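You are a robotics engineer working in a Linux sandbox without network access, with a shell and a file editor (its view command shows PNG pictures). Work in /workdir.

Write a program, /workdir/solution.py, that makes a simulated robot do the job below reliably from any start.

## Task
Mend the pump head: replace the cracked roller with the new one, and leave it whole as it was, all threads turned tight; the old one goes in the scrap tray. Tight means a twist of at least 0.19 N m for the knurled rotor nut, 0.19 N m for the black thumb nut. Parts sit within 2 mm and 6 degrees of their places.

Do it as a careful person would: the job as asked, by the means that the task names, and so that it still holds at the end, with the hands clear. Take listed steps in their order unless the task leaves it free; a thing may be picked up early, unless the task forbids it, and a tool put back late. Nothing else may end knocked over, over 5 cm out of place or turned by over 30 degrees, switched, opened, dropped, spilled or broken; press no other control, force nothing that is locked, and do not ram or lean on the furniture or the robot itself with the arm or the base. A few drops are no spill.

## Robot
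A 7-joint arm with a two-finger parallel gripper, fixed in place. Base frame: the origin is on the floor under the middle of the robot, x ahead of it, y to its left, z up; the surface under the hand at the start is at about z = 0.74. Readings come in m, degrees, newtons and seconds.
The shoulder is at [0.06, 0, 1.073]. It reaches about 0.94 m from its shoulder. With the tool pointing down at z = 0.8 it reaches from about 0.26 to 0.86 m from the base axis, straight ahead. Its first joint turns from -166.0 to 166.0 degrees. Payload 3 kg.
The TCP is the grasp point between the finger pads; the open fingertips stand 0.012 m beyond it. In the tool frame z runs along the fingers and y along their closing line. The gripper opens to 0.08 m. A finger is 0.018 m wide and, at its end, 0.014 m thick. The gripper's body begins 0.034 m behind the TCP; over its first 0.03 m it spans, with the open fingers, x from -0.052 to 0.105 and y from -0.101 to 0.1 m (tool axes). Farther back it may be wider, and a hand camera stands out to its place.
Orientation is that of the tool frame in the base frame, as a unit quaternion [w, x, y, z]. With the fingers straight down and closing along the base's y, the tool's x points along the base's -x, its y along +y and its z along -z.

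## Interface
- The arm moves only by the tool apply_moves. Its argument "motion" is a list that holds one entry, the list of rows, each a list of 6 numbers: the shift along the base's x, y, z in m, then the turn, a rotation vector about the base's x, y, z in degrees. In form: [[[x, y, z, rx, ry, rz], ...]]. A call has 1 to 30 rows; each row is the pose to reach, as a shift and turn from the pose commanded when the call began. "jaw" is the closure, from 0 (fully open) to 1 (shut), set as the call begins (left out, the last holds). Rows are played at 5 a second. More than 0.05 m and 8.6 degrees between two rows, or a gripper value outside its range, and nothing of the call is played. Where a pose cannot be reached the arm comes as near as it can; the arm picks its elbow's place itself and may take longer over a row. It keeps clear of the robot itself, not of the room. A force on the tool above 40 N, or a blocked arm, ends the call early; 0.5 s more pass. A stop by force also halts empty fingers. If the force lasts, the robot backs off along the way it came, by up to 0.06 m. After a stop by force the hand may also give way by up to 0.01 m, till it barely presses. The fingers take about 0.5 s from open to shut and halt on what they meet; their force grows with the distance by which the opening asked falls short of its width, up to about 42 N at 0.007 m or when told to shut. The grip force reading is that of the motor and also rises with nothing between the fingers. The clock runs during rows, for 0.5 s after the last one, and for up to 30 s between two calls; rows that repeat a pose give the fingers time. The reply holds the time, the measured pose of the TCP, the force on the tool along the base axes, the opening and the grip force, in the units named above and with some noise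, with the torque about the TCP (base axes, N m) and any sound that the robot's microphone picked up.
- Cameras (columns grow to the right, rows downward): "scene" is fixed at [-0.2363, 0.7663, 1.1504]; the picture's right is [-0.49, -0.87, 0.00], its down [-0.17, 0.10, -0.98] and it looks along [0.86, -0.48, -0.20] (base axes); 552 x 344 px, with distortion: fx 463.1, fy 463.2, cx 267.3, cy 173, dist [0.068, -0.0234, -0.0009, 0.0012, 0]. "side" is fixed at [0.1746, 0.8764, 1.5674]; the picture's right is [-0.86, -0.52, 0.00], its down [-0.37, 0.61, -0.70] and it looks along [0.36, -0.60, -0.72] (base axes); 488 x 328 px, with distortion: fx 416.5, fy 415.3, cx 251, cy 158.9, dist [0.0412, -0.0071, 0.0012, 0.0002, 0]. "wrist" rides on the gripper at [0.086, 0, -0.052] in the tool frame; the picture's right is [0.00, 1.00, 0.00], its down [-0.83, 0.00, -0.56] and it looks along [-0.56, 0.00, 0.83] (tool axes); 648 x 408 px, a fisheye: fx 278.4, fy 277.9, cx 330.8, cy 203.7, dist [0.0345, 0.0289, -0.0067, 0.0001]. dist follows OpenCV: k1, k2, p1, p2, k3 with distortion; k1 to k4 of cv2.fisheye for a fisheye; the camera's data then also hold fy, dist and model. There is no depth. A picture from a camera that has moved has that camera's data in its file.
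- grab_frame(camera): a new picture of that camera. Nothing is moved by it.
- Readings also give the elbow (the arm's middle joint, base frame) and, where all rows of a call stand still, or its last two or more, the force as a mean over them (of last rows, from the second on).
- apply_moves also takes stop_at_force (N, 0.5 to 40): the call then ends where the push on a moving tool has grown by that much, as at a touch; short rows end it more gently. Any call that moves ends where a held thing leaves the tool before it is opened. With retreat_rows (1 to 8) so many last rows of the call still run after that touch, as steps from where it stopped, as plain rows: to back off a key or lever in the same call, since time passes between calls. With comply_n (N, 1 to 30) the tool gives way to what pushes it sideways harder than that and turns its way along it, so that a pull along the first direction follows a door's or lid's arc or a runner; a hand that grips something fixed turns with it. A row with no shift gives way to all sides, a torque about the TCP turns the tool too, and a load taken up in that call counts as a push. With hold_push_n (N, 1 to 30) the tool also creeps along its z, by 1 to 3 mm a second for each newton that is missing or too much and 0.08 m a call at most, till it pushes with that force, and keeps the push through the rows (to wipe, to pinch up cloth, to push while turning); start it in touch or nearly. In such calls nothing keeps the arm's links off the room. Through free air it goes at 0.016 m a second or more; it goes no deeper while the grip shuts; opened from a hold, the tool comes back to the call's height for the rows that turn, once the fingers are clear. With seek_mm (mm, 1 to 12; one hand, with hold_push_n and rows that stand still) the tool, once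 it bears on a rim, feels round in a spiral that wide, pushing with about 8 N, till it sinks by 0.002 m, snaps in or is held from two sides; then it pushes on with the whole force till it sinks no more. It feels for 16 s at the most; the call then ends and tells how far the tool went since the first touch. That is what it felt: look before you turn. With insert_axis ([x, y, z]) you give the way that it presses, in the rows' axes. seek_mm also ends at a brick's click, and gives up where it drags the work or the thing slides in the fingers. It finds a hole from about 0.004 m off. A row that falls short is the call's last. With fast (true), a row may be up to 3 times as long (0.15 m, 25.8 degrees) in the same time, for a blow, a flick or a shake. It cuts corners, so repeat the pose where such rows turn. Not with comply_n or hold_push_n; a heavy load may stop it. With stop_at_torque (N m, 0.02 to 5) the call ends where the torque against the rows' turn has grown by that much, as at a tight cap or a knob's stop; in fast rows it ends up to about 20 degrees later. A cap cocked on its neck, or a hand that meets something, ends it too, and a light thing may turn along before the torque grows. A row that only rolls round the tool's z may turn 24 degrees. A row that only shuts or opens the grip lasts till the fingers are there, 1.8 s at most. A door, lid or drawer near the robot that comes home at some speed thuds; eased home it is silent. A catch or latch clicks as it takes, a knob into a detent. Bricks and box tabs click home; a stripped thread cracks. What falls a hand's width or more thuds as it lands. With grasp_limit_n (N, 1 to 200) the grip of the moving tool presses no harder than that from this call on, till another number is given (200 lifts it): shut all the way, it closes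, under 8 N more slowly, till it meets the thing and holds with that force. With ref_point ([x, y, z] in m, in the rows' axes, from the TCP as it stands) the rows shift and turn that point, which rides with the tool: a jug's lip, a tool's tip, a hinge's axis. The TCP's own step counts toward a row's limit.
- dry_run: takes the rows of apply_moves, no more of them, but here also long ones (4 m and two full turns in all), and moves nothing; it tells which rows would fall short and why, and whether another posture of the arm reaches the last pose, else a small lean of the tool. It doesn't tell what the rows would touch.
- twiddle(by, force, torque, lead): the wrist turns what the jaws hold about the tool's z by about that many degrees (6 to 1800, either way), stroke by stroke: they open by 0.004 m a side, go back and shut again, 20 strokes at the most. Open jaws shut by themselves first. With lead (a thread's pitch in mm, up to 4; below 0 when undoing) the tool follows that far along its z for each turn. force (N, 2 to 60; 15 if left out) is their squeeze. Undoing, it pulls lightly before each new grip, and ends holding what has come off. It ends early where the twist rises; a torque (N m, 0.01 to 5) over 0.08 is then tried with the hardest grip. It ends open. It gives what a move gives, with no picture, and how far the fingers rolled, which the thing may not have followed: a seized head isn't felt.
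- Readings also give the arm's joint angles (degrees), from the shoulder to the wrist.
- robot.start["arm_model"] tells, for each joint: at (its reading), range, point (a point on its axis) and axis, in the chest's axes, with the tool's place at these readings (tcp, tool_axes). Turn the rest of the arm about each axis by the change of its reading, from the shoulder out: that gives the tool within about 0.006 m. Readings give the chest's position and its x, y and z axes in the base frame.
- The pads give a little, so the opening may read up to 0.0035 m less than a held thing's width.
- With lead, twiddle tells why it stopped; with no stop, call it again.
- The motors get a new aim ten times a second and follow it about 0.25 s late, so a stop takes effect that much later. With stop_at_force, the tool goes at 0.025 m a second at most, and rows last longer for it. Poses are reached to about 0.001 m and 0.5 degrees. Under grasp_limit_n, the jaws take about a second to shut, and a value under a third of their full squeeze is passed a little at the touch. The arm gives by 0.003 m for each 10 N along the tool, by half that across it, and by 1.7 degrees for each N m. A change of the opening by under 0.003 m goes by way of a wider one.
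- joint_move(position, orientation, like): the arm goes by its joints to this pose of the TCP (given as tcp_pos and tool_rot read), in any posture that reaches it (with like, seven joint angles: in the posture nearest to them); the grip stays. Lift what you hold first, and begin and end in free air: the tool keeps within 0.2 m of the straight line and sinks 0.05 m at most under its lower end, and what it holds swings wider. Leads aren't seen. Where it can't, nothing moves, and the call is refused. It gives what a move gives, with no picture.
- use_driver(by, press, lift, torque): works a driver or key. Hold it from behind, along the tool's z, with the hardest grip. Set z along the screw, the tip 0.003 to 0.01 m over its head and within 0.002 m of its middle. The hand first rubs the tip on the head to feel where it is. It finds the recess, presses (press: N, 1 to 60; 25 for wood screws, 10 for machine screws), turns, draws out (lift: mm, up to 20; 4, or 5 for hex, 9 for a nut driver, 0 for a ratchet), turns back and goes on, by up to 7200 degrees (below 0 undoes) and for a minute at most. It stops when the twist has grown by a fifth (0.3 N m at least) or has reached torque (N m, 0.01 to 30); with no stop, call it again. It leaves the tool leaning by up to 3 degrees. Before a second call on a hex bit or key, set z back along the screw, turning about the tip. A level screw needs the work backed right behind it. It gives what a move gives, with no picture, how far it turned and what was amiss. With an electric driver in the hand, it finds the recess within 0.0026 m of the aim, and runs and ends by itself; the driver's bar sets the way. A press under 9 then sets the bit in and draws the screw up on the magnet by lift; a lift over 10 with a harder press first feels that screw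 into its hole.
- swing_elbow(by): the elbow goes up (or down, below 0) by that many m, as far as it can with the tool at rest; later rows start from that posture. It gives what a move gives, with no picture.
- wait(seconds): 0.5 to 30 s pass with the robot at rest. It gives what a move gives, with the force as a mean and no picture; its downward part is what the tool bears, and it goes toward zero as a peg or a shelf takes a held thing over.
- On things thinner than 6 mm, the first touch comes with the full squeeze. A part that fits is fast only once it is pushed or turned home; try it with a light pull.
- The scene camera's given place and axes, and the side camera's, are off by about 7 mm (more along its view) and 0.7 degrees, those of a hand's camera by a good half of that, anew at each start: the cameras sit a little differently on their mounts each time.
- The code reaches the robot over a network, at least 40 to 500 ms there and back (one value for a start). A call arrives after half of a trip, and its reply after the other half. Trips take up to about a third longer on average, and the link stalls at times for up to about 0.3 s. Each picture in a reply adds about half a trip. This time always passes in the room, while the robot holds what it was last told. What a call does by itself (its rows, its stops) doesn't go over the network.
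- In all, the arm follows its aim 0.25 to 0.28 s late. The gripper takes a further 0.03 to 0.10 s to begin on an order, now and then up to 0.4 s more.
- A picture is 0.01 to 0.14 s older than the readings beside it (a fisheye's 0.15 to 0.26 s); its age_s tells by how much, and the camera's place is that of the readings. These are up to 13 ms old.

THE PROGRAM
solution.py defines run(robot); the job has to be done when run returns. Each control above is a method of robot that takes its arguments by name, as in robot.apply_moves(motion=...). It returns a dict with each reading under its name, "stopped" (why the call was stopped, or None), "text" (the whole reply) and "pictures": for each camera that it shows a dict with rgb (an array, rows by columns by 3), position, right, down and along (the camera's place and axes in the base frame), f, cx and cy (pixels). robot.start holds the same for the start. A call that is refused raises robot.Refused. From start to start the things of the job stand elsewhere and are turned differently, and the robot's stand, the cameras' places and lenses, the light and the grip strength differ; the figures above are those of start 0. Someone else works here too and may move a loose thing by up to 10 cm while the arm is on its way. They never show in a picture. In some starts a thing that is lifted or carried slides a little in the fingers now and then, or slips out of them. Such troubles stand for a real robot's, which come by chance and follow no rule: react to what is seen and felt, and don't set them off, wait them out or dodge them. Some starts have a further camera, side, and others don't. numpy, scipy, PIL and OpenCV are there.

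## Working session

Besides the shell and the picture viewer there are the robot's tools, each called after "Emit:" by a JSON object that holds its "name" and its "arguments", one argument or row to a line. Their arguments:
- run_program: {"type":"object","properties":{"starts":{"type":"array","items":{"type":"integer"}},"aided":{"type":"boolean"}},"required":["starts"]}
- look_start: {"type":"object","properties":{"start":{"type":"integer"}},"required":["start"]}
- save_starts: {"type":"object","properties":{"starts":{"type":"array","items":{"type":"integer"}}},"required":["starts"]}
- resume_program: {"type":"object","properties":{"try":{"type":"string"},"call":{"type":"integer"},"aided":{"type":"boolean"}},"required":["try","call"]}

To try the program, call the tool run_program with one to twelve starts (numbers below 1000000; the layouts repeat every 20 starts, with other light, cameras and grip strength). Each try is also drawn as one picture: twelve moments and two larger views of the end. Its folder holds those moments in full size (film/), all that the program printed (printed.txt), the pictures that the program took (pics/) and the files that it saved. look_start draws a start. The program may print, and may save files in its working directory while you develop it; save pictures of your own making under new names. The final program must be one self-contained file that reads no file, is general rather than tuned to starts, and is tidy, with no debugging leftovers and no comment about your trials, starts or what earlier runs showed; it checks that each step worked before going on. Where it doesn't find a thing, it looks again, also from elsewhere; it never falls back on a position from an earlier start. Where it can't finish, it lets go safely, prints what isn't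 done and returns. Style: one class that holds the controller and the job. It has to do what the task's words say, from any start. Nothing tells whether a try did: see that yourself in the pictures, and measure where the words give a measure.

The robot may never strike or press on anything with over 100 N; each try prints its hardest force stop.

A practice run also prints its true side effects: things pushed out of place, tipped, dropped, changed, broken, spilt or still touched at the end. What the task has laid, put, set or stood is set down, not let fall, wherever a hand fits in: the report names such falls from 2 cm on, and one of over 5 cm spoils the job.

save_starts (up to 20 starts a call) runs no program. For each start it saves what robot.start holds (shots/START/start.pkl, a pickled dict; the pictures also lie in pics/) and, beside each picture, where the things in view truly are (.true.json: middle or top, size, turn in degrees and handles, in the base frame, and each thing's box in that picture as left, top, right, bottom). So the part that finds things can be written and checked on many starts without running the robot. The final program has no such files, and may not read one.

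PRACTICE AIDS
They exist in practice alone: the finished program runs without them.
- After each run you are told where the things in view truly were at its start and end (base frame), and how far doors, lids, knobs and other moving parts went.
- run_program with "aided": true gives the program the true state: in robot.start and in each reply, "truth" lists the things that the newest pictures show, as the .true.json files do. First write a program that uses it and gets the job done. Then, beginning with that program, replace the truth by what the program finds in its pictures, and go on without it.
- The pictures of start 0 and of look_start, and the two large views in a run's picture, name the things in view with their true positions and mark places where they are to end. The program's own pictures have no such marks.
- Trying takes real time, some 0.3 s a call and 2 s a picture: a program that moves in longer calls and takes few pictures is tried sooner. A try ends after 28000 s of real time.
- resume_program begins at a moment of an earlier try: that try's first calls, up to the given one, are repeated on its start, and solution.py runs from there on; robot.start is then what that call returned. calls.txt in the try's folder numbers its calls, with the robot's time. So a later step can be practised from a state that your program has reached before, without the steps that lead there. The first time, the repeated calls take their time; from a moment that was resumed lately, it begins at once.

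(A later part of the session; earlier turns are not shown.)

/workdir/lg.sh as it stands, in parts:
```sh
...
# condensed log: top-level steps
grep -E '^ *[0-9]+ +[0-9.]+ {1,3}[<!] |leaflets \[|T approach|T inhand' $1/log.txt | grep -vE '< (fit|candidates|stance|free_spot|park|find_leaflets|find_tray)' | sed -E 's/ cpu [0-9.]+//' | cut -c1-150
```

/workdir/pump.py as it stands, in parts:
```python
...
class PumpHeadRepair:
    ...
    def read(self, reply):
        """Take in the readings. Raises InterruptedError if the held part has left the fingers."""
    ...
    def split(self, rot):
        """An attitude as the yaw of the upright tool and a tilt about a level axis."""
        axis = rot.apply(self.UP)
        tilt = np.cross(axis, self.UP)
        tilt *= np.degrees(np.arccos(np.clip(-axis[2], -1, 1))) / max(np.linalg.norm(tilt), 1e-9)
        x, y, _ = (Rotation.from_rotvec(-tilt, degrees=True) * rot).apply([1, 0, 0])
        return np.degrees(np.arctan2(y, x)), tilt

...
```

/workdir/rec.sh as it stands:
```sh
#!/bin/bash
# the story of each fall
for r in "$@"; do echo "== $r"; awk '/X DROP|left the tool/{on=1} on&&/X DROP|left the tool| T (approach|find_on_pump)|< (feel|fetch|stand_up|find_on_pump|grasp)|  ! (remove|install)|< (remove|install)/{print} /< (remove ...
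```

```bash
cd /workdir; awk '/X DROP rotor plate/{on=1} on' runs/029_start151/log.txt | sed -E 's/ +/ /g; s/cpu [0-9.]+//' | grep -vE 'picture|track_pump|< (stance|candidates)' | cut -c1-210 | head -150
```

```text
 559 1005.2 X DROP rotor plate [ 19.9 -76.9 150.8]
 560 1007.2 . apply 6 {'jaw': 0.5} [ 20. -76.9 150.7] j7=-7 F=[-0.1 0.1 -0.1] Mz=0.01 w=39.3 
 561 1008.5 . apply 2 {'jaw': 1.0} [ 20. -76.9 150.7] j7=-7 F=[-0. 0.1 -0.3] Mz=-0.02 w=0.0 
 561 1008.5 ! carry InterruptedError('the rotor plate slipped out of the fingers')
 561 1008.5 ! park InterruptedError('the rotor plate slipped out of the fingers')
 561 1008.5 > feel rotor plate
 562 1009.9 . apply 4 [ 19.4 -76.8 215.9] j7=-8 F=[-0.5 0.6 -0.6] Mz=-0.01 w=0.0 
 563 1011.4 . apply 4 [ -1.2 -0.6 214.9] j7=-5 F=[-0.4 0.2 -0.3] Mz=-0.01 w=0.0 
 564 1012.6 . wait {'seconds': 0.6} [ -0.9 -0.7 215.2] j7=-5 F=[0. 0.1 0.1] Mz=-0.01 w=0.0 [ 85 16 -1 115 0 48 -5]
 565 1012.6 pump [122.5 598.3 738.9 -1.1]
 566 1014.9 . apply 7 {'jaw': 0.85} [ -0.2 -0.8 214.9] j7=39 F=[0.1 0.4 0.3] Mz=0.0 w=12.1 
 567 1016.7 . apply 6 [ 1. -0.7 166.6] j7=38 F=[-0.1 0.1 -0.3] Mz=-0.03 w=12.1 
 568 1018.0 . apply 3 {'stop_at_force': 5} [ 0.1 -0.6 167.1] j7=38 F=[0. 0.5 0.1] Mz=0.01 w=12.1 
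 569 1021.1 . apply 12 {'stop_at_force': 5} [ -0.9 0.4 136.4] j7=38 F=[-0.6 0.1 -0.2] Mz=-0.03 w=12.1 
 570 1023.1 . apply 7 {'stop_at_force': 4} [ -0.4 -0.4 129.2] j7=38 F=[-0.6 -0.1 0.8] Mz=0.0 w=12.1 
 571 1024.8 . apply 5 [ -0.4 -0.4 213.8] j7=39 F=[ 0.3 -0.2 -0.1] Mz=0.01 w=12.1 
 571 1024.8 < feel rotor plate = None 
 571 1024.8 > retrieve rotor plate
 571 1024.8 > find_on_pump rotor plate
 572 1026.8 . apply 7 [ 0.8 -0.8 214.9] j7=-5 F=[ 0.4 -0.2 -0.1] Mz=0.0 w=12.1 
 573 1028.1 . wait {'seconds': 0.6} [ 0.8 -0.8 214.9] j7=-5 F=[-0.1 -0.1 0.5] Mz=-0.01 w=12.1 [ 83 17 1 115 0 48 -5]
 574 1028.1 pump [122.5 598.3 738.9 -1.1]
 575 1029.8 . apply 4 [ 95.4 -1.2 238.6] j7=-15 F=[-0.1 0.1 0.2] Mz=-0.01 w=12.1 
 576 1031.0 . wait {'seconds': 0.6} [ 95.2 -1.1 238.6] j7=-15 F=[ 0.2 -0.3 0.2] Mz=0.04 w=12.1 [ 78 17 -4 110 1 52 -15]
 578 1033.2 . apply 7 [-93.4 0.5 242.2] j7=5 F=[ 0. -0.8 -0.8] Mz=-0.03 w=12.1 
 579 1034.5 . wait {'seconds': 0.6} [-93.2 0.5 242.2] j7=5 F=[0.2 0.1 0.1] Mz=-0.01 w=12.1 [ 88 14 5 114 -2 52 5]
 580 1034.5 < recognise = None 
 580 1034.5 < find_on_pump rotor plate = [124.4 619.3 845.9] 
 580 1034.5 T find_on_pump rotor plate [ 1.5 21. 107. ] err [ 2.4 15.3 -7.1] tilt 0
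 580 1034.5 > fetch rotor plate [124.4 619.3 845.9] ()
 580 1034.5 > free_spot rotor plate
 581 1038.3 . apply 11 [ 130.6 -225.1 212.5] j7=-23 F=[-0.1 -0.3 0.7] Mz=0.02 w=12.1 
 582 1039.6 . wait {'seconds': 0.6} [ 130.3 -224.9 212.5] j7=-23 F=[-0. 0.1 -0.1] Mz=0.01 w=12.1 [ 75 -12 -12 152 -4 40 -23]
 583 1039.6 < free_spot rotor plate = [308.9 408.8 738.9 -1.1] 
 584 1042.6 . apply 9 {'jaw': np.float64(0.54)} [ 0. 23.2 216.3] j7=-5 F=[ 0. 0.8 -0.1] Mz=-0.01 w=37.3 
 585 1049.2 . apply 30 {'stop_at_force': 3} [ 0.1 20.9 126.9] j7=-4 F=[0.7 0.6 0.8] Mz=0.01 w=37.3 
 586 1051.3 . apply 7 {'stop_at_force': 3} [ 1.3 21.2 112.2] j7=-4 F=[ 0.4 -0.4 0.7] Mz=0.03 w=37.3 
 587 1052.5 . apply 2 {'jaw': 1.0} [ 0.6 21.3 112.4] j7=-4 F=[-1.9 0.1 0.4] Mz=0.03 w=20.0 
 588 1054.6 . apply 7 {'stop_at_force': 8} [ 0.3 21.3 127.3] j7=-4 F=[-3.6 -1.1 -0.7] Mz=0.01 w=19.7 
 588 1054.6 > park -121.33
 588 1054.6 > carry [308.9 408.8 758.9] rot
 589 1056.8 . apply 8 [ 1.4 21.5 231.5] j7=-5 F=[-0.3 0.2 0.1] Mz=-0.02 w=18.9 
 590 1061.1 . apply 18 [ 190.7 -187.1 81.7] j7=-5 F=[-0.6 0.7 -0.3] Mz=-0.03 w=18.9 
 590 1061.1 < carry = None 
 590 1061.1 > put_down [308.9 408.8 758.9]
 591 1064.6 . apply 15 {'stop_at_force': 4} [ 190.8 -186.9 35.4] j7=-5 F=[-0.2 -0.7 2.7] Mz=0.01 w=19.2 r 15: TOUCH 
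 591 1064.6 < put_down = False 
 591 1064.6 > free_spot rotor plate
 592 1067.9 . apply 13 [ 190.8 -186.1 214.7] j7=-3 F=[ 0.5 0.2 -0.6] Mz=-0.01 w=19.2 
 593 1070.2 . apply 8 [ 164.1 -226. 215.7] j7=-29 F=[ 0.5 -0.8 -0.8] Mz=-0.03 w=19.2 
 594 1071.4 . wait {'seconds': 0.6} [ 164. -225.8 215.6] j7=-29 F=[-0. 0.1 -0.1] Mz=-0.01 w=19.2 [ 66 -10 -8 149 -2 40 -29]
 595 1071.4 < free_spot rotor plate = [461.6 391.9 738.9 -1.1] 
 595 1071.4 > carry [461.6 391.9 758.9] rot
 596 1075.5 . apply 16 [ 343.2 -200.9 71.5] j7=-16 F=[-0.2 0.6 -0.3] Mz=-0.02 w=19.2 
 596 1075.5 < carry = None 
 596 1075.5 > put_down [461.6 391.9 758.9]
 597 1078.4 . apply 12 {'stop_at_force': 4} [ 343.8 -200.8 35.6] j7=-16 F=[-0.3 -1. 0.7] Mz=0.02 w=19.1 r 11: TOUCH 
 597 1078.4 < put_down = False 
 597 1078.4 > free_spot rotor plate
 598 1081.6 . apply 13 [ 344.5 -200.7 215.5] j7=-17 F=[-0.5 0. 0.1] Mz=0.02 w=19.1 
 599 1083.9 . apply 8 [ 199.4 -226.1 216.7] j7=-33 F=[ 0.1 -0.6 0.2] Mz=0.0 w=19.1 
 600 1085.1 . wait {'seconds': 0.6} [ 199.5 -226. 216.7] j7=-33 F=[-0. -0.1 0. ] Mz=0.02 w=19.1 [ 66 -7 -11 145 -2 41 -33]
 601 1085.1 < free_spot rotor plate = [518.6 390.8 738.9 -1.1] 
 601 1085.1 > carry [518.6 390.8 758.9] rot
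 602 1089.5 . apply 17 [ 400.2 -200.5 67.6] j7=-19 F=[-0.4 0.7 -0.3] Mz=0.0 w=19.1 
 602 1089.5 < carry = None 
 602 1089.5 > put_down [518.6 390.8 758.9]
 603 1092.2 . apply 11 {'stop_at_force': 4} [ 400.5 -201.1 35.7] j7=-18 F=[ 0.5 -0.3 0.3] Mz=0.0 w=19.0 r 10: TOUCH 
 603 1092.2 < put_down = False 
 603 1092.2 > free_spot rotor plate
 604 1095.4 . apply 13 [ 400.2 -201.5 216.1] j7=-20 F=[-0.7 0.3 -1. ] Mz=-0.01 w=19.0 
 605 1097.7 . apply 8 [ 234.7 -225.4 215.7] j7=-36 F=[ 0.7 0.4 -0.2] Mz=-0.01 w=19.0 
 606 1098.9 . wait {'seconds': 0.6} [ 234.9 -225.4 215.6] j7=-36 F=[ 0.1 0.1 -0.5] Mz=-0.01 w=19.0 [ 62 -3 -10 141 -2 42 -36]
 607 1098.9 < free_spot rotor plate = [587.6 389.5 738.9 -1.1] 
 607 1098.9 > carry [587.6 389.5 758.9] rot
 608 1103.7 . apply 19 [ 456.9 -192.7 57.5] j7=-20 F=[ 1.1 -0.5 -3.1] Mz=-0.11 w=18.9 r 19: the force on the tool passed its limit at 58 N (the readings are from after the stop); the commanded pose is now the m
 609 1106.2 . apply 12 [ 456.4 -164.1 163.6] j7=-18 F=[-16.6 4.9 18.1] Mz=0.84 w=18.8 r 9: the force on the tool passed its limit at 64 N (the readings are from after the stop); the commanded pose is now the me
 610 1107.1 . apply 5 [ 466. -171.1 151.6] j7=-16 F=[-19.5 -29.6 -13.8] Mz=-0.16 w=18.7 r 2: the force on the tool passed its limit at 71 N (the readings are from after the stop); the commanded pose is now the 
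 611 1108.0 . apply 22 [ 461.8 -161.9 158.7] j7=-16 F=[-10.8 1.8 13.2] Mz=0.53 w=18.7 r 1: the force on the tool passed its limit at 62 N (the readings are from after the stop); the commanded pose is now the me
 612 1109.2 . wait {'seconds': 0.6} [ 465.3 -168.7 151.3] j7=-16 F=[-1.2 -0.3 -0.2] Mz=-0.02 w=18.7 [ 50 67 -17 39 -2 109 -16]
 613 1111.1 . apply 6 [ 465.8 -170.2 207.3] j7=-21 F=[-0.2 0.4 -0.2] Mz=-0.01 w=18.6 
 614 1112.1 . apply 2 [ 466. -169.6 214.1] j7=-21 F=[ 0.7 -0.4 -0.1] Mz=0.04 w=18.6 
 615 1117.0 . apply 21 [ 1.1 0.5 213.8] j7=-3 F=[ 0.6 0.2 -0.1] Mz=0.04 w=18.6 
 616 1118.2 . wait {'seconds': 0.6} [ 1.1 0.5 213.8] j7=-3 F=[ 0.2 0.2 -0.3] Mz=-0.03 w=18.6 [ 78 17 6 114 -3 50 -3]
 617 1118.2 pump [122.5 598.3 738.9 -1.1]
 618 1123.8 . apply 22 [ 450.5 -193.9 214. ] j7=-24 F=[ 0.2 -1.2 -0.4] Mz=0.01 w=18.6 r 22: the arm was blocked; the commanded pose is now the measured one 
 619 1125.0 . wait {'seconds': 0.6} [ 450.6 -193.6 214. ] j7=-24 F=[-0.2 -0.1 -0.1] Mz=0.04 w=18.6 [ 46 70 -13 25 -3 127 -24]
 620 1125.8 . apply 2 [ 450.8 -193.9 214.2] j7=-24 F=[ 0.8 0.4 -0.6] Mz=-0.02 w=18.6 
 620 1125.8 < carry = None 
 620 1125.8 > put_down [587.6 389.5 758.9]
 621 1127.1 . apply 30 {'stop_at_force': 4} [ 451.6 -194.3 207.6] j7=-24 F=[ 0.1 -0.4 0.2] Mz=-0.01 w=18.6 r 4: the arm was blocked (hand on something outside); the commanded pose is now the measured one 
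 621 1127.1 < put_down = False 
 621 1127.1 > free_spot rotor plate
 622 1128.1 . apply 2 [ 451.7 -193.7 208.4] j7=-24 F=[0.7 0.1 1.1] Mz=-0.02 w=18.6 r 2: the arm was blocked; the commanded pose is now the measured one 
 623 1129.0 . apply 2 [ 450.1 -194.4 210. ] j7=-24 F=[-0.3 -0.4 -0.7] Mz=-0.01 w=18.6 
 624 1131.7 . apply 9 [ 270. -224.9 213.3] j7=-41 F=[ 0.1 0.2 -1.3] Mz=0.01 w=18.2 
 625 1132.9 . wait {'seconds': 0.6} [ 270.2 -225. 213.2] j7=-41 F=[-0.3 0.2 0. ] Mz=0.01 w=18.2 [ 56 0 -8 138 0 41 -41]
 626 1132.9 < free_spot rotor plate = [624.6 388.8 738.9 -1.1] 
 626 1132.9 ! park RuntimeError('the rotor plate could not be set down')
 626 1132.9 ! fetch RuntimeError('the rotor plate could not be set down')
 626 1132.9 ! retrieve RuntimeError('the rotor plate could not be set down')
 626 1132.9 ! remove RuntimeError('the rotor plate could not be set down')
 626 1132.9 > withdraw
 626 1132.9 > park
 626 1132.9 > carry [624.6 388.8 758.9] rot
 627 1137.5 . apply 19 [ 488.8 -200.6 60.6] j7=-47 F=[-1.8 -0.5 -0.5] Mz=0.1 w=18.2 r 19: the force on the tool passed its limit at 40 N (the readings are from after the stop); the commanded pose is now the mea
 628 1140.6 . apply 12 [ 488.5 -199. 215. ] j7=-53 F=[-2.2 0.4 -0.1] Mz=0.0 w=18.2 
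 629 1145.8 . apply 23 [ 2.4 -1.4 215.4] j7=-4 F=[-0.9 -0.3 -0.1] Mz=-0.04 w=18.2 
 630 1147.0 . wait {'seconds': 0.6} [ 2.4 -1.4 215.2] j7=-4 F=[-0.1 -0.1 -0.3] Mz=-0.02 w=18.2 [ 81 17 3 114 -1 49 -4]
 631 1147.0 pump [122.5 598.3 738.9 -1.1]
 632 1152.5 . apply 23 [ 489. -193.3 217.5] j7=-53 F=[-5.5 -1.3 0.7] Mz=0.17 w=18.2 r 23: the force on the tool passed its limit at 40 N (the readings are from after the stop); the commanded pose is now the mea
 633 1153.7 . wait {'seconds': 0.6} [ 489. -193.3 217.5] j7=-53 F=[-4.4 -0.1 0.3] Mz=0.18 w=18.2 [ 57 46 -16 72 -25 88 -53]
 634 1154.9 . apply 2 [ 492.3 -197.1 211.3] j7=-50 F=[-4. -3.8 0.1] Mz=0.18 w=18.2 r 2: the force on the tool passed its limit at 49 N (the readings are from after the stop); the commanded pose is now the measu
 635 1156.1 . wait {'seconds': 0.6} [ 492.5 -196.8 210.9] j7=-50 F=[-9. -3.5 2.2] Mz=0.06 w=18.2 [ 58 45 -17 75 -28 84 -50]
 635 1156.1 ! carry RuntimeError('the arm was stopped on its way (stopped in row 2: the force on the tool passed its limit at 49 N (the readings are from after the stop); the commanded pose is now the measured 
 635 1156.1 ! park RuntimeError('the arm was stopped on its way (stopped in row 2: the force on the tool passed its limit at 49 N (the readings are from after the stop); the commanded pose is now the measured o
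 635 1156.1 < withdraw = None 
```

View /workdir/runs/029_start151/film.png

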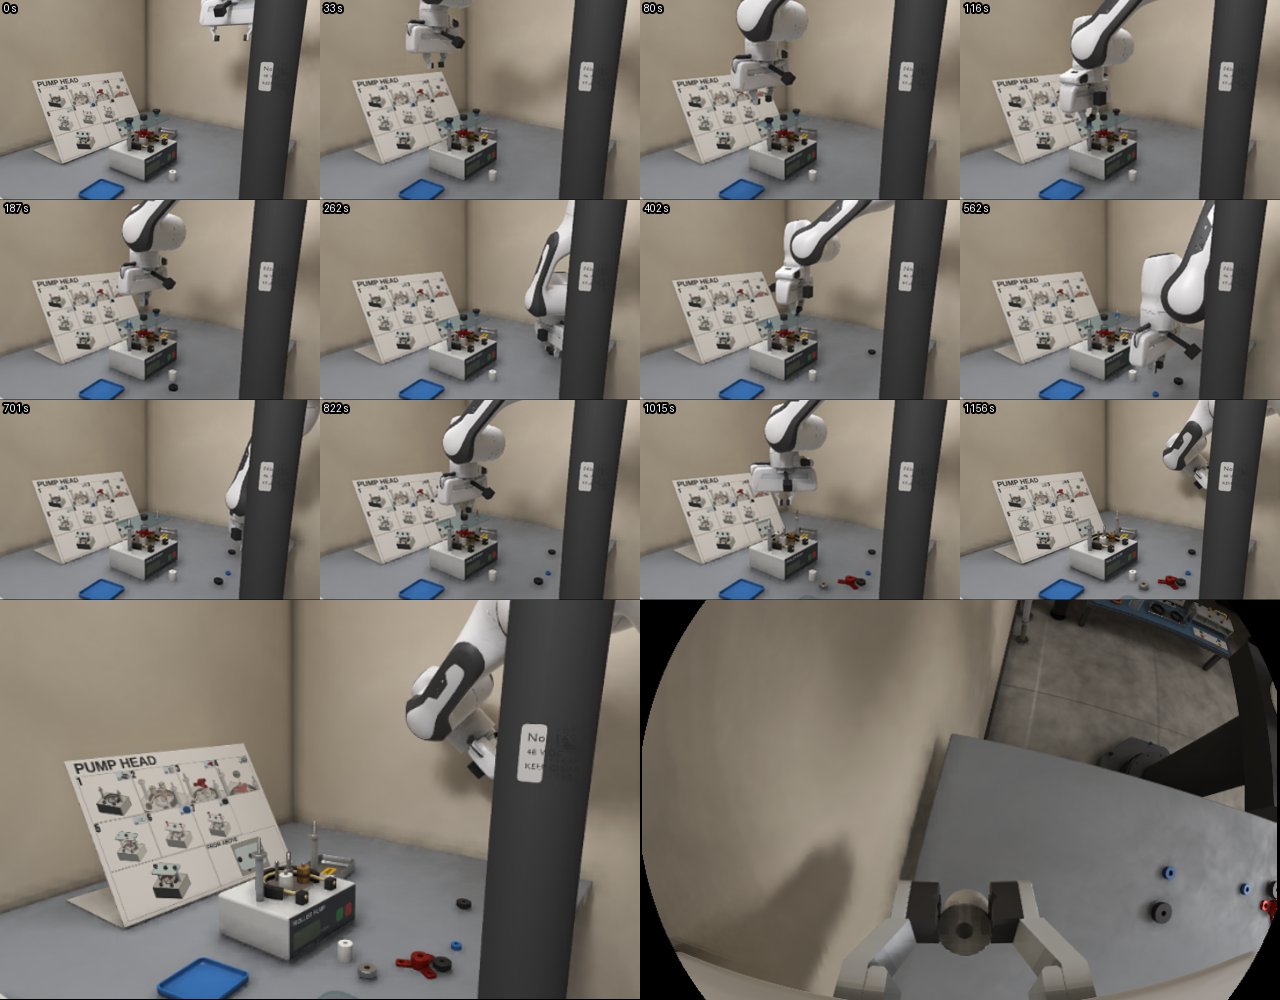

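```bash
cd /workdir && ./rec.sh runs/029_start14{2,3,4,5,6,7} | cut -c1-120
```

```text
== runs/029_start142
246 X DROP cover [-25.1 -28.7 203.7]
257 < feel cover = None
274 T approach cover cover [ -17.2 -154.8 0. ] err [ 0.4 -0.5 -0.3] tilt 0
282 < remove cover = None
371 X DROP rotor plate [ 24.1 -97.4 150.2]
384 < feel rotor plate = None
393 < find_on_pump rotor plate = None
404 T approach rotor plate inverted [ 132.4 -178.3 0. ] err [ 4.5 2.6 -0.3] tilt 180
429 T approach rotor plate rotor plate [ 252.9 -192.2 0. ] err [ 0.4 4.1 -0.3] tilt 0
437 < remove rotor plate = None
461 X DROP cracked roller [ 88.7 0.6 212.7]
471 < feel cracked roller = None
480 < find_on_pump cracked roller = None
494 T approach cracked roller lying [ 165.4 -104.3 0. ] err [-0.1 0.1 3.7] tilt 90
509 < fetch cracked roller = True
509 < stand_up cracked roller = None
518 T approach cracked roller lying [ 274.6 -255.7 0. ] err [0.4 0.6 4.7] tilt 90
528 < stand_up cracked roller = None
540 T approach cracked roller cracked roller [ 274.8 -254.2 0. ] err [ 0.5 -0.4 -0.3] tilt 0
550 < remove cracked roller = None
722 . apply 7 [-184.4 -215.1 67.8] j7=13 F=[-1.2 -1. 2.1] Mz=0.0 w=0.0 r 1: the held thing left the tool; the commanded 
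731 < feel cover = None
739 T approach cover cover [-179.9 -215.2 0. ] err [ 0.3 -0.3 -0.3] tilt 0
746 X DROP cover [-52.3 -61.3 203.1]
758 < feel cover = None
778 T approach cover cover [ -81.7 -235.7 7.8] err [0.8 0.1 7.5] tilt 5
795 T approach cover cover [-268. -214.7 0. ] err [-0.1 -0. -0.3] tilt 0
816 < feel cover = 0.23
816 < install cover = None
== runs/029_start143
251 X DROP cover [ -6.9 -6.9 204.4]
261 < feel cover = 17.80
267 < grasp cover = False
275 < feel cover = 17.70
281 < grasp cover = False
289 < feel cover = 17.60
296 < grasp cover = False
305 < feel cover = 17.60
312 < grasp cover = False
320 < feel cover = 17.60
326 < grasp cover = False
334 < feel cover = 17.90
340 < grasp cover = False
348 < feel cover = 17.80
355 < grasp cover = False
363 < feel cover = 17.70
363 ! remove RuntimeError('the cover could not be taken off')
== runs/029_start144
225 X DROP spacer [ 146.6 -178.3 99.8]
237 < feel spacer = None
246 < find_on_pump spacer = None
254 T approach spacer spacer [ 145.3 -177.1 0. ] err [ 0.5 0. -0.6] tilt 0
263 < remove spacer = None
285 . apply 2 [ -0.9 1.4 213. ] j7=-19 F=[0.3 0. 0.4] Mz=0.02 w=0.0 r 2: the held thing left the tool; the commanded pos
294 < feel cover = 0.45
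312 < feel cover = 0.65
326 < remove cover = None
390 X DROP rotor nut [ 4.8 -17.6 162.5]
402 < feel rotor nut = None
411 < find_on_pump rotor nut = None
425 T approach rotor nut rotor nut [ 35.1 -122.4 0. ] err [-0.1 0.5 -0.6] tilt 0
442 T approach rotor nut rotor nut [ 33.5 -174.4 0. ] err [-0. -0.1 -0.6] tilt 0
451 < remove rotor nut = None
538 X DROP new roller [ -14.1 -136.8 114.2]
550 < feel new roller = None
559 < find_on_pump new roller = None
566 T approach new roller lying [ -16.4 -171.8 0. ] err [ 0.4 -0.3 1.4] tilt 90
579 X DROP new roller [ 62.7 -180.3 67.9]
590 < feel new roller = None
599 < find_on_pump new roller = None
607 T approach new roller lying [ 59.3 -186.5 0. ] err [-0.1 1. 2.4] tilt 90
622 < fetch new roller = True
622 < stand_up new roller = None
631 T approach new roller lying [ 260. -199.8 0. ] err [0.3 0.3 0.4] tilt 90
636 < grasp new roller = False
636 < stand_up new roller = None
645 T approach new roller lying [ 260. -200. 0.] err [0.1 0.3 0.4] tilt 90
651 < grasp new roller = False
651 < stand_up new roller = None
660 T approach new roller lying [ 259.9 -199.8 0. ] err [0.3 0.3 0.4] tilt 90
665 < grasp new roller = False
665 < stand_up new roller = None
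674 T approach new roller lying [ 260.1 -200.1 0. ] err [0. 0.1 0.4] tilt 90
679 < grasp new roller = False
679 < stand_up new roller = None
688 T approach new roller lying [ 260. -200. 0.] err [0.1 0.3 0.4] tilt 90
693 < grasp new roller = False
693 < stand_up new roller = None
702 T approach new roller lying [ 260. -200. 0.] err [0.1 0.3 0.4] tilt 90
708 < grasp new roller = False
708 < stand_up new roller = None
717 T approach new roller lying [ 260. -199.9 0. ] err [0.1 0.3 0.4] tilt 90
722 < grasp new roller = False
722 < stand_up new roller = None
731 T approach new roller lying [ 260. -199.8 0. ] err [0.3 0.3 0.4] tilt 90
736 < grasp new roller = False
736 < stand_up new roller = None
745 T approach new roller lying [ 259.9 -199.8 0. ] err [0.2 0.4 0.4] tilt 90
751 < grasp new roller = False
751 < stand_up new roller = None
760 T approach new roller lying [ 260.2 -199.9 0. ] err [0.2 0.1 0.4] tilt 90
765 < grasp new roller = False
765 < stand_up new roller = None
774 T approach new roller lying [ 260.1 -200.1 0. ] err [-0.1 0.2 0.4] tilt 90
780 < grasp new roller = False
780 < stand_up new roller = None
780 ! install RuntimeError('the new roller could not be picked up')
== runs/029_start145
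171 . apply 21 [ 39. -211.8 69.9] j7=-26 F=[-0.6 0.1 -0.7] Mz=0.0 w=0.0 r 21: the held thing left the tool; the commande
180 < feel thumb nut = None
189 < find_on_pump thumb nut = None
206 T approach thumb nut thumb nut [ -4.4 -171.4 0. ] err [ 0.5 0.6 -0.5] tilt 0
214 < remove thumb nut = None
365 X DROP rotor nut [-23.4 -91.7 150.9]
376 < feel rotor nut = None
385 < find_on_pump rotor nut = None
396 T approach rotor nut rotor nut [-23.3 -90.8 0. ] err [ 0.7 0.3 -0.5] tilt 0
397 < grasp rotor nut = False
405 T approach rotor nut lying [-23.2 -91.3 0. ] err [ 0.4 -0.1 -0.5] tilt 0
413 < fetch rotor nut = False
413 < stand_up rotor nut = None
421 T approach rotor nut rotor nut [-22.8 -91.1 0. ] err [ 0.9 -0.2 -0.5] tilt 0
422 < grasp rotor nut = False
433 T approach rotor nut rotor nut [-22.6 -90.9 0. ] err [ 1.2 -0.2 -0.5] tilt 0
434 < grasp rotor nut = False
445 T approach rotor nut rotor nut [-23.5 -90.9 0. ] err [ 0.5 0.3 -0.5] tilt 0
446 < grasp rotor nut = False
458 T approach rotor nut rotor nut [-23.1 -90.7 0. ] err [ 0.9 0.3 -0.5] tilt 0
459 < grasp rotor nut = False
467 T approach rotor nut lying [-23.7 -91.2 0. ] err [ 0.2 0.3 -0.5] tilt 0
475 < fetch rotor nut = False
475 < stand_up rotor nut = None
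483 T approach rotor nut rotor nut [-22.9 -91. 0. ] err [ 0.8 -0.1 -0.5] tilt 0
484 < grasp rotor nut = False
495 T approach rotor nut rotor nut [-22.7 -91. 0. ] err [ 1. -0.2 -0.5] tilt 0
496 < grasp rotor nut = False
507 T approach rotor nut rotor nut [-23.6 -91. 0. ] err [ 0.3 0.4 -0.5] tilt 0
508 < grasp rotor nut = False
520 T approach rotor nut rotor nut [-23.3 -90.4 0. ] err [ 1. 0.6 -0.5] tilt 0
521 < grasp rotor nut = False
532 T approach rotor nut rotor nut [-23.1 -91.4 0. ] err [ 0.4 -0.2 -0.5] tilt 0
533 < grasp rotor nut = False
533 ! remove RuntimeError('the rotor nut could not be picked up')
== runs/029_start146
256 X DROP cover [-21.4 -26.6 207.4]
268 < feel cover = None
288 T approach cover cover [-123.5 -229.5 0. ] err [-0. -0.4 -0.7] tilt 0
296 < remove cover = None
366 X DROP rotor nut [ 1.6 -17.4 161.7]
377 < feel rotor nut = None
386 < find_on_pump rotor nut = None
400 T approach rotor nut inverted [ 11.7 -122.2 0. ] err [ 1.4 0.5 -0.7] tilt 180
415 < fetch rotor nut = True
415 < stand_up rotor nut = None
424 T approach rotor nut inverted [ 262.8 -200.5 0. ] err [ 1. 0.3 -0.7] tilt 180
443 < stand_up rotor nut = None
452 T approach rotor nut rotor nut [ 262. -201.3 0. ] err [ 0.9 0.3 -0.7] tilt 0
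463 < remove rotor nut = None
491 X DROP rotor plate [ 40.7 -173.7 67.8]
504 < feel rotor plate = None
513 < find_on_pump rotor plate = None
530 T approach rotor plate rotor plate [ 106.8 -163. 0. ] err [ 0.6 -5.7 -0.7] tilt 0
538 < remove rotor plate = None
564 X DROP cracked roller [100.1 -35.1 189.7]
576 < feel cracked roller = None
585 < find_on_pump cracked roller = None
596 T approach cracked roller cracked roller [121.8 -5.1 0. ] err [ 0. 0.1 -0.7] tilt 0
614 T approach cracked roller cracked roller [ 124.7 -173.7 0. ] err [ 0.6 0. -0.7] tilt 0
624 < remove cracked roller = None
651 X DROP new roller [ 7.7 -43.2 157.3]
662 < feel new roller = None
671 T find_on_pump new roller [ 21. -43.5 80. ] err [ 8.7 -7.6 -5.7] tilt 0
678 < fetch new roller = False
688 T find_on_pump new roller [ 21. -43.5 80. ] err [ 7.7 -7.6 -5.7] tilt 0
695 < fetch new roller = False
705 T find_on_pump new roller [ 19.5 -43.5 77. ] err [ 6.7 -6.5 -8.7] tilt 0
712 < fetch new roller = False
722 T find_on_pump new roller [ 19.5 -43.5 77. ] err [ 6.7 -6.5 -8.7] tilt 0
728 < fetch new roller = False
738 T find_on_pump new roller [ 21. -43.5 80. ] err [ 7.7 -7.6 -5.7] tilt 0
745 < fetch new roller = False
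859 ! install RuntimeError('the new roller is lost or lies where the fingers cannot get at it')
== runs/029_start147
370 X DROP rotor plate [ 11.9 -49.5 165.3]
381 < feel rotor plate = None
390 T find_on_pump rotor plate [ 1.1 -57.7 81.8] err [ 1.3 -5.2 1. ] tilt 0
397 < fetch rotor plate = False
407 T find_on_pump rotor plate [ 4.5 -58.5 77. ] err [ 3.1 -8.2 -3.8] tilt 0
414 < fetch rotor plate = False
424 T find_on_pump rotor plate [ 3. -57. 77.] err [ 3.1 -6.1 -3.8] tilt 0
431 < fetch rotor plate = False
441 T find_on_pump rotor plate [ 1. -57.6 81.9] err [ 1.2 -5.1 1.1] tilt 0
448 < fetch rotor plate = False
458 T find_on_pump rotor plate [ 0.9 -57.3 81.4] err [ 1.3 -4.8 0.6] tilt 0
465 < fetch rotor plate = False
507 < fetch rotor plate = False
525 < fetch rotor plate = False
542 < fetch rotor plate = False
558 < fetch rotor plate = False
574 < fetch rotor plate = False
599 ! remove RuntimeError('the rotor plate is lost or lies where the fingers cannot get at it')
```

```bash
cd /workdir && ./rec.sh runs/029_start{148,149,158,159,160} | cut -c1-120
```

```text
== runs/029_start148
255 . apply 11 {'stop_at_force': 10} [ 0.4 0.7 196.1] j7=-10 F=[-0.8 -0.7 -0.2] Mz=-0.02 w=0.1 r 11: the held thing left
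267 < feel cover = 0.39
279 . apply 18 [ -90.9 -104.8 201.9] j7=-3 F=[-0.4 1.2 -0.2] Mz=-0.01 w=0.0 r 8: the held thing left the tool; the comma
288 < feel cover = None
299 T approach cover cover [ -97. -165.8 0. ] err [-0.7 0.6 -0.6] tilt 0
307 < remove cover = None
398 . apply 13 {'stop_at_force': 10} [ -0.4 -0.2 154.5] j7=36 F=[-0.1 -0.4 0. ] Mz=0.01 w=0.1 r 13: the held thing left 
407 < feel rotor plate = 0.49
417 . apply 10 [ 32.6 -149.6 100.6] j7=-11 F=[-0.9 -0.5 0.1] Mz=-0.02 w=0.0 r 10: the held thing left the tool; the comm
427 < feel rotor plate = None
436 < find_on_pump rotor plate = None
447 T approach rotor plate rotor plate [ 39. -124.7 0. ] err [-0.2 -3.9 -0.6] tilt 0
465 T approach rotor plate rotor plate [ 114. -181.9 0. ] err [-0.2 -4.3 -0.6] tilt 0
474 < remove rotor plate = None
547 X DROP new roller [ 35.3 -130.6 136.6]
558 < feel new roller = None
567 < find_on_pump new roller = None
578 T approach new roller new roller [ 38.4 -129.7 0. ] err [-0.1 1. -0.6] tilt 0
586 . apply 6 [ 41.4 -179.7 94.1] j7=-18 F=[0.4 0.4 0. ] Mz=-0.01 w=0.2 r 6: the held thing left the tool; the commanded
595 < feel new roller = None
604 < find_on_pump new roller = None
612 T approach new roller new roller [ 41.2 -176. 0. ] err [ 0.3 0.2 -0.6] tilt 0
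634 < feel new roller = 0.79
634 < install new roller = None
658 X DROP rotor plate [ 87.1 -138.6 128.5]
669 < feel rotor plate = None
678 < find_on_pump rotor plate = None
689 T approach rotor plate rotor plate [ 85.9 -128.5 0. ] err [-3.6 -2.5 -0.6] tilt 0
706 T approach rotor plate rotor plate [ 176.1 -175.5 0. ] err [-0.5 -4.4 -0.6] tilt 0
729 < feel rotor plate = 0.59
729 < install rotor plate = None
750 . apply 5 [ -45.4 -176.2 67.9] j7=1 F=[-1.1 -1.1 0.4] Mz=-0.01 w=0.2 r 5: the held thing left the tool; the commande
761 < feel rotor nut = None
770 < find_on_pump rotor nut = None
778 T approach rotor nut inverted [ -73.7 -193.5 0. ] err [-0.7 1.6 -0.6] tilt 180
795 < stand_up rotor nut = None
807 T approach rotor nut rotor nut [ -72.7 -193.3 0. ] err [-0.8 1. -0.6] tilt 0
870 < feel rotor nut = 0.59
870 < install rotor nut = None
1012 X DROP thumb nut [ 69. -0.3 199.3]
1022 < feel thumb nut = 6.39
1047 T approach thumb nut thumb nut [ 33.5 -244.7 0. ] err [-0.6 0.7 -0.6] tilt 0
1109 < feel thumb nut = 0.39
1109 < install thumb nut = None
== runs/029_start149
112 . apply 11 {'stop_at_force': 4} [ -35.3 -241.5 42.6] j7=-1 F=[ 0.5 0.4 -0.3] Mz=0.01 w=0.0 r 7: the held thing left 
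122 < feel thumb nut = None
131 < find_on_pump thumb nut = None
139 T approach thumb nut thumb nut [ -35.7 -242. 0. ] err [ 0.6 0.1 -0.3] tilt 0
147 < remove thumb nut = None
267 . apply 17 [ 175.9 -245.7 60.1] j7=-26 F=[0.6 0. 0.1] Mz=-0.01 w=0.1 r 17: the held thing left the tool; the command
276 < feel spacer = None
285 < find_on_pump spacer = None
296 T approach spacer spacer [ 154.3 -195.8 0. ] err [ 0.6 1.2 -0.3] tilt 0
304 < remove spacer = None
397 X DROP rotor nut [ -6.1 -21.6 161.6]
411 < feel rotor nut = None
420 < find_on_pump rotor nut = None
446 T approach rotor nut lying [-134.1 -231.7 7.3] err [-148.7 -39.6 9. ] tilt 90
456 < fetch rotor nut = False
456 < stand_up rotor nut = None
480 T approach rotor nut lying [-116.7 -239.6 3. ] err [-141.9 -57.4 4.7] tilt 90
491 < fetch rotor nut = False
491 < stand_up rotor nut = None
518 T approach rotor nut lying [-116.9 -248.7 4.3] err [-148.4 -63.8 5.9] tilt 90
528 < fetch rotor nut = False
528 < stand_up rotor nut = None
614 < fetch rotor nut = False
635 < fetch rotor nut = False
652 < fetch rotor nut = False
668 < fetch rotor nut = False
685 < fetch rotor nut = False
707 T approach rotor nut lying [ -52.9 -104.8 0. ] err [-1.7 -6.4 1.7] tilt 90
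719 < fetch rotor nut = False
719 < stand_up rotor nut = None
765 ! remove RuntimeError('the rotor nut is lost or lies where the fingers cannot get at it')
== runs/029_start158
275 X DROP cover [-178.4 -210.4 65.1]
291 < feel cover = None
302 T approach cover cover [-178. -210. 0.] err [-0.7 -0.2 -0.8] tilt 0
311 < remove cover = None
384 X DROP rotor nut [-19.6 -78. 150.7]
396 < feel rotor nut = None
408 < find_on_pump rotor nut = None
478 < fetch rotor nut = False
499 < fetch rotor nut = False
519 < fetch rotor nut = False
537 < fetch rotor nut = False
555 < fetch rotor nut = False
595 ! remove RuntimeError('the rotor nut is lost or lies where the fingers cannot get at it')
== runs/029_start159
184 . apply 11 {'stop_at_force': 4} [ 35.1 -242.8 36.4] j7=-17 F=[ 0.2 0.4 -0.1] Mz=0.02 w=0.2 r 9: the held thing left 
193 < feel thumb nut = None
202 < find_on_pump thumb nut = None
210 T approach thumb nut thumb nut [ 36.3 -241.9 0. ] err [-0.2 -0.6 -0.6] tilt 0
218 < remove thumb nut = None
298 X DROP cover [-50.3 -59.4 206. ]
309 < feel cover = None
326 T approach cover cover [ -42.1 -143.2 0. ] err [-0.3 -0.5 -0.6] tilt 0
332 . apply 10 [ -41. -144.3 141.7] j7=-1 F=[ 0.3 0. -0.7] Mz=0.03 w=0.0 r 10: the held thing left the tool; the command
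343 < feel cover = None
351 T approach cover cover [ -35.4 -144. 0. ] err [-0.2 -1.1 -0.6] tilt 0
360 < remove cover = None
458 X DROP rotor plate [ 12.2 -51.9 164.1]
469 < feel rotor plate = None
478 < find_on_pump rotor plate = None
495 T approach rotor plate inverted [ 10.3 -185.6 0. ] err [ 5.1 0.3 -0.6] tilt 180
506 < grasp = False
518 T approach rotor plate inverted [ 10.3 -185.6 0. ] err [ 5.2 0.2 -0.6] tilt 180
527 < grasp = False
539 T approach rotor plate inverted [ 10.2 -185.6 0. ] err [ 5.1 0.3 -0.6] tilt 180
549 < grasp = False
561 T approach rotor plate inverted [ 10.2 -185.5 0. ] err [ 5.2 0.4 -0.6] tilt 180
570 < grasp = False
582 T approach rotor plate inverted [ 10.1 -185.4 0. ] err [ 5.3 0.5 -0.6] tilt 180
591 < grasp = False
603 T approach rotor plate inverted [ 10.2 -185.3 0. ] err [ 5.4 0.4 -0.6] tilt 180
613 < grasp = False
625 T approach rotor plate inverted [ 10.1 -185.4 0. ] err [ 5.3 0.4 -0.6] tilt 180
634 < grasp = False
646 T approach rotor plate inverted [ 10.1 -185.6 0. ] err [ 5.1 0.5 -0.6] tilt 180
657 < grasp = False
669 T approach rotor plate inverted [ 10.3 -185.4 0. ] err [ 5.3 0.3 -0.6] tilt 180
678 < grasp = False
690 T approach rotor plate inverted [ 10. -185.5 0. ] err [ 5.3 0.5 -0.6] tilt 180
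699 < grasp = False
711 T approach rotor plate inverted [ 10.2 -185.5 0. ] err [ 5.2 0.4 -0.6] tilt 180
721 < grasp = False
733 T approach rotor plate inverted [ 10.2 -185.4 0. ] err [ 5.3 0.4 -0.6] tilt 180
744 < grasp = False
744 ! remove RuntimeError('the rotor plate could not be picked up')
== runs/029_start160
190 X DROP spacer [ 49.8 -165.6 130.8]
201 < feel spacer = None
210 < find_on_pump spacer = None
221 T approach spacer spacer [ 95.7 -183.8 0. ] err [ 0.3 0.4 -1.1] tilt 0
229 < remove spacer = None
277 . apply 2 [ 0. 0.2 205.7] j7=2 F=[ 0.4 0.8 -0.1] Mz=-0.01 w=0.0 r 2: the held thing left the tool; the commanded pos
287 < feel cover = 0.75
298 X DROP cover [ -6.6 -8.1 204.9]
308 < feel cover = 18.35
314 < grasp cover = False
322 < feel cover = 18.15
328 < grasp cover = False
336 < feel cover = 18.35
342 < grasp cover = False
350 < feel cover = 18.25
356 < grasp cover = False
364 < feel cover = 18.15
370 < grasp cover = False
378 < feel cover = 18.35
384 < grasp cover = False
392 < feel cover = 18.35
392 ! remove RuntimeError('the cover could not be taken off')
```

```bash
cd /workdir && cat > tmp/e15.py <<'EOF'
import glob,re,numpy as np
rows=[]; nst=0; nsl=0
for f in sorted(glob.glob('/workdir/runs/0[12]*/log.txt')):
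    L=open(f).read().split('\n')
    if not any('> survey' in l for l in L): continue
    nst+=1; got=False; tg=0; drop=-99
    for i,l in enumerate(L):
        if not l.split() or not l.split()[0].isdigit(): continue
        if '< grasp' in l and 'True' in l or '< unscrew' in l: tg=float(l.split()[1])
        if 'X DROP' in l: drop=i
        m=re.search(r"! (\w+) InterruptedError\('the (.*?) slipped",l)
        if m and 'InterruptedError' not in L[i-1] and i-drop>4:
            p=[x for x in L[:i] if ' j7=' in x][-1]
            pos=re.search(r'\[([^\]]*)\] j7',p)[1]
            step=[x for x in L[:i] if re.search(r'> (remove|install)',x)][-1].split('>')[1].split()[0]
            land=next((x for x in L[i:] if re.search(r'T (approach|find_on_pump)|< feel .* = -?\d|! (remove|install)',x)),'')
            land=re.sub(r' +',' ',' '.join(land.split()[2:])); land=re.sub(r'err \[.*?\]|cpu.*','',land)
            print(f.split('/')[-2][:3],f.split('/')[-2][9:],step[:3],m[2][:9].ljust(9),m[1][:8].ljust(8),f"{float(l.split()[1])-tg:4.1f}s",re.sub(' +',' ',pos).ljust(22),land[:70]); got=True
    nsl+=got
print(nst,nsl)
EOF
python3 tmp/e15.py
```

```text
013 25 rem thumb nut put_down 14.8s  34.6 -245.5 32.4      T approach thumb nut  yaw err -118.0 tilt 0
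013 37 rem cracked r find_tra  9.1s 273.2 -53.5 214.1      ! remove RuntimeError('the cracked roller was not found')
023 102 rem thumb nut put_down 14.4s  -34.4 -241.7 26.2     T approach thumb nut thumb nut [ -34.9 -240.5 0. ]  tilt 0
023 102 rem spacer    take_off  3.2s -67.6 0.6 193.         < feel spacer = 0.92 
023 102 ins rotor nut carry     3.1s  -44.8 -171.5 151.9    T approach rotor nut inverted [ -81.5 -180.7 0. ]  tilt 180
023 102 ins rotor nut carry     2.2s  262.5 -202.6 64.9     T approach rotor nut inverted [ 291.6 -209.2 0. ]  tilt 180
023 102 ins rotor nut stand_up  1.7s  292. -205.8 30.5      T approach rotor nut inverted [ 287.8 -209.4 0. ]  tilt 180
023 105 ins cover     carry     2.4s -186.6 -213.4 136.6    T approach cover cover [-136.4 -164.5 0. ]  tilt 0
023 108 rem rotor pla carry     8.3s  40.1 -172.7 152.5     T approach rotor plate rotor plate [ -36.9 -146. 0. ]  tilt 180
023 117 rem rotor nut put_down 14.1s  -44.9 -176.8 78.6     T approach rotor nut rotor nut [ -45.9 -175.9 0. ]  tilt 0
023 117 ins cover     carry     1.7s -369.7 -216.5 65.4     T approach cover cover [-366.2 -215.3 0. ]  tilt 0
023 117 ins thumb nut carry     2.0s  -35.4 -244.3 95.7     T approach thumb nut thumb nut [ -34.6 -249.9 0. ]  tilt 0
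025 129 ins new rolle put_down 14.4s  123.5 -175.4 60.7     T approach new roller new roller [ 121.9 -174.7 0. ]  tilt 0
025 129 ins rotor pla carry     6.7s  74.6 -150.6 193.5     < feel rotor plate = 4.40 
025 129 ins rotor pla carry     3.2s  72.2 -160.8 168.4     < feel rotor plate = 4.50 
028 131 rem thumb nut carry     9.7s  35.1 -243.1 62.5      T approach thumb nut thumb nut [ 39.8 -241.2 0. ]  tilt 0
028 131 rem thumb nut put_down  5.9s  37.7 -244.4 33.       T approach thumb nut thumb nut [ 28.6 -246.5 0. ]  tilt 0
028 131 ins rotor nut carry     2.2s  -44. -175.9 68.1      T approach rotor nut inverted [ -4.2 -192.7 0. ]  tilt 180
028 131 ins rotor nut carry     2.3s  260. -200.5 66.2      T approach rotor nut inverted [ 300. -200.7 0. ]  tilt 180
028 134 rem spacer    carry     6.9s  149.1 -181.4 92.6     T approach spacer spacer [ 125.4 -125. 0. ]  tilt 0
028 135 ins rotor pla carry     1.6s  39.1 -172. 68.8       T approach rotor plate rotor plate [ 39.4 -170. 0. ]  tilt 0
028 135 ins rotor nut carry     1.7s  -45.5 -174.9 68.5     T approach rotor nut rotor nut [ -46.5 -173.3 0. ]  tilt 0
028 137 rem thumb nut carry     6.8s  -44.6 -179. 126.6     T approach thumb nut thumb nut [ -47.4 -130.1 0. ]  tilt 0
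028 137 rem thumb nut carry     8.7s  35.2 -244.1 61.1      T approach thumb nut thumb nut [ 36. -234.4 0. ]  tilt 0
028 137 ins thumb nut carry     5.9s  63.3 -43.7 185.1      T approach thumb nut thumb nut [ 57. -94.4 0. ]  tilt 0
028 138 ins spacer    carry     5.4s  3.7 -104.5 154.7      T approach spacer lying [ 39.7 -147.9 0. ]  tilt 90
028 138 ins spacer    carry    94.3s  38.8 -147.8 183.5     T approach spacer spacer [ 152. -118.2 0. ]  tilt 0
028 141 rem rotor nut carry     7.4s  -40.9 -157.4 85.5     T approach rotor nut rotor nut [ -34.6 -139. 0. ]  tilt 0
029 142 ins cover     carry     1.7s -184.4 -215.1 66.7     T approach cover cover [-179.9 -215.2 0. ]  tilt 0
029 144 rem cover     take_off  2.7s  -0.4 0.9 197.1        < feel cover = 0.45 
029 144 rem cover     take_off  1.9s  0.2 0.5 183.          < feel cover = 0.65 
029 145 rem thumb nut carry     7.6s  39. -211.8 69.9       T approach thumb nut thumb nut [ -4.4 -171.4 0. ]  tilt 0
029 148 rem cover     take_off  3.2s  0.4 0.7 196.1         < feel cover = 0.39 
029 148 rem cover     carry     6.2s  -90.9 -104.8 201.9    T approach cover cover [ -97. -165.8 0. ]  tilt 0
029 148 rem rotor pla take_off  3.1s  -0.4 -0.2 154.5       < feel rotor plate = 0.49 
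029 148 rem rotor pla carry     7.2s  32.6 -149.6 100.6     T approach rotor plate rotor plate [ 39. -124.7 0. ]  tilt 0
029 148 ins new rolle carry     5.1s  41.4 -179.7 94.1      T approach new roller new roller [ 41.2 -176. 0. ]  tilt 0
029 148 ins rotor nut carry     2.2s  -45.4 -176.2 67.9     T approach rotor nut inverted [ -73.7 -193.5 0. ]  tilt 180
029 149 rem thumb nut put_down 10.8s  -35.3 -241.5 42.6     T approach thumb nut thumb nut [ -35.7 -242. 0. ]  tilt 0
029 149 rem spacer    carry     7.9s  175.9 -245.7 60.1     T approach spacer spacer [ 154.3 -195.8 0. ]  tilt 0
029 159 rem thumb nut put_down 11.1s  35.1 -242.8 36.4      T approach thumb nut thumb nut [ 36.3 -241.9 0. ]  tilt 0
029 159 rem cover     carry     2.8s  -41. -144.3 141.7     T approach cover cover [ -35.4 -144. 0. ]  tilt 0
029 160 rem cover     take_off  2.9s  0.3 0.2 197.2         < feel cover = 0.75 
94 20
```

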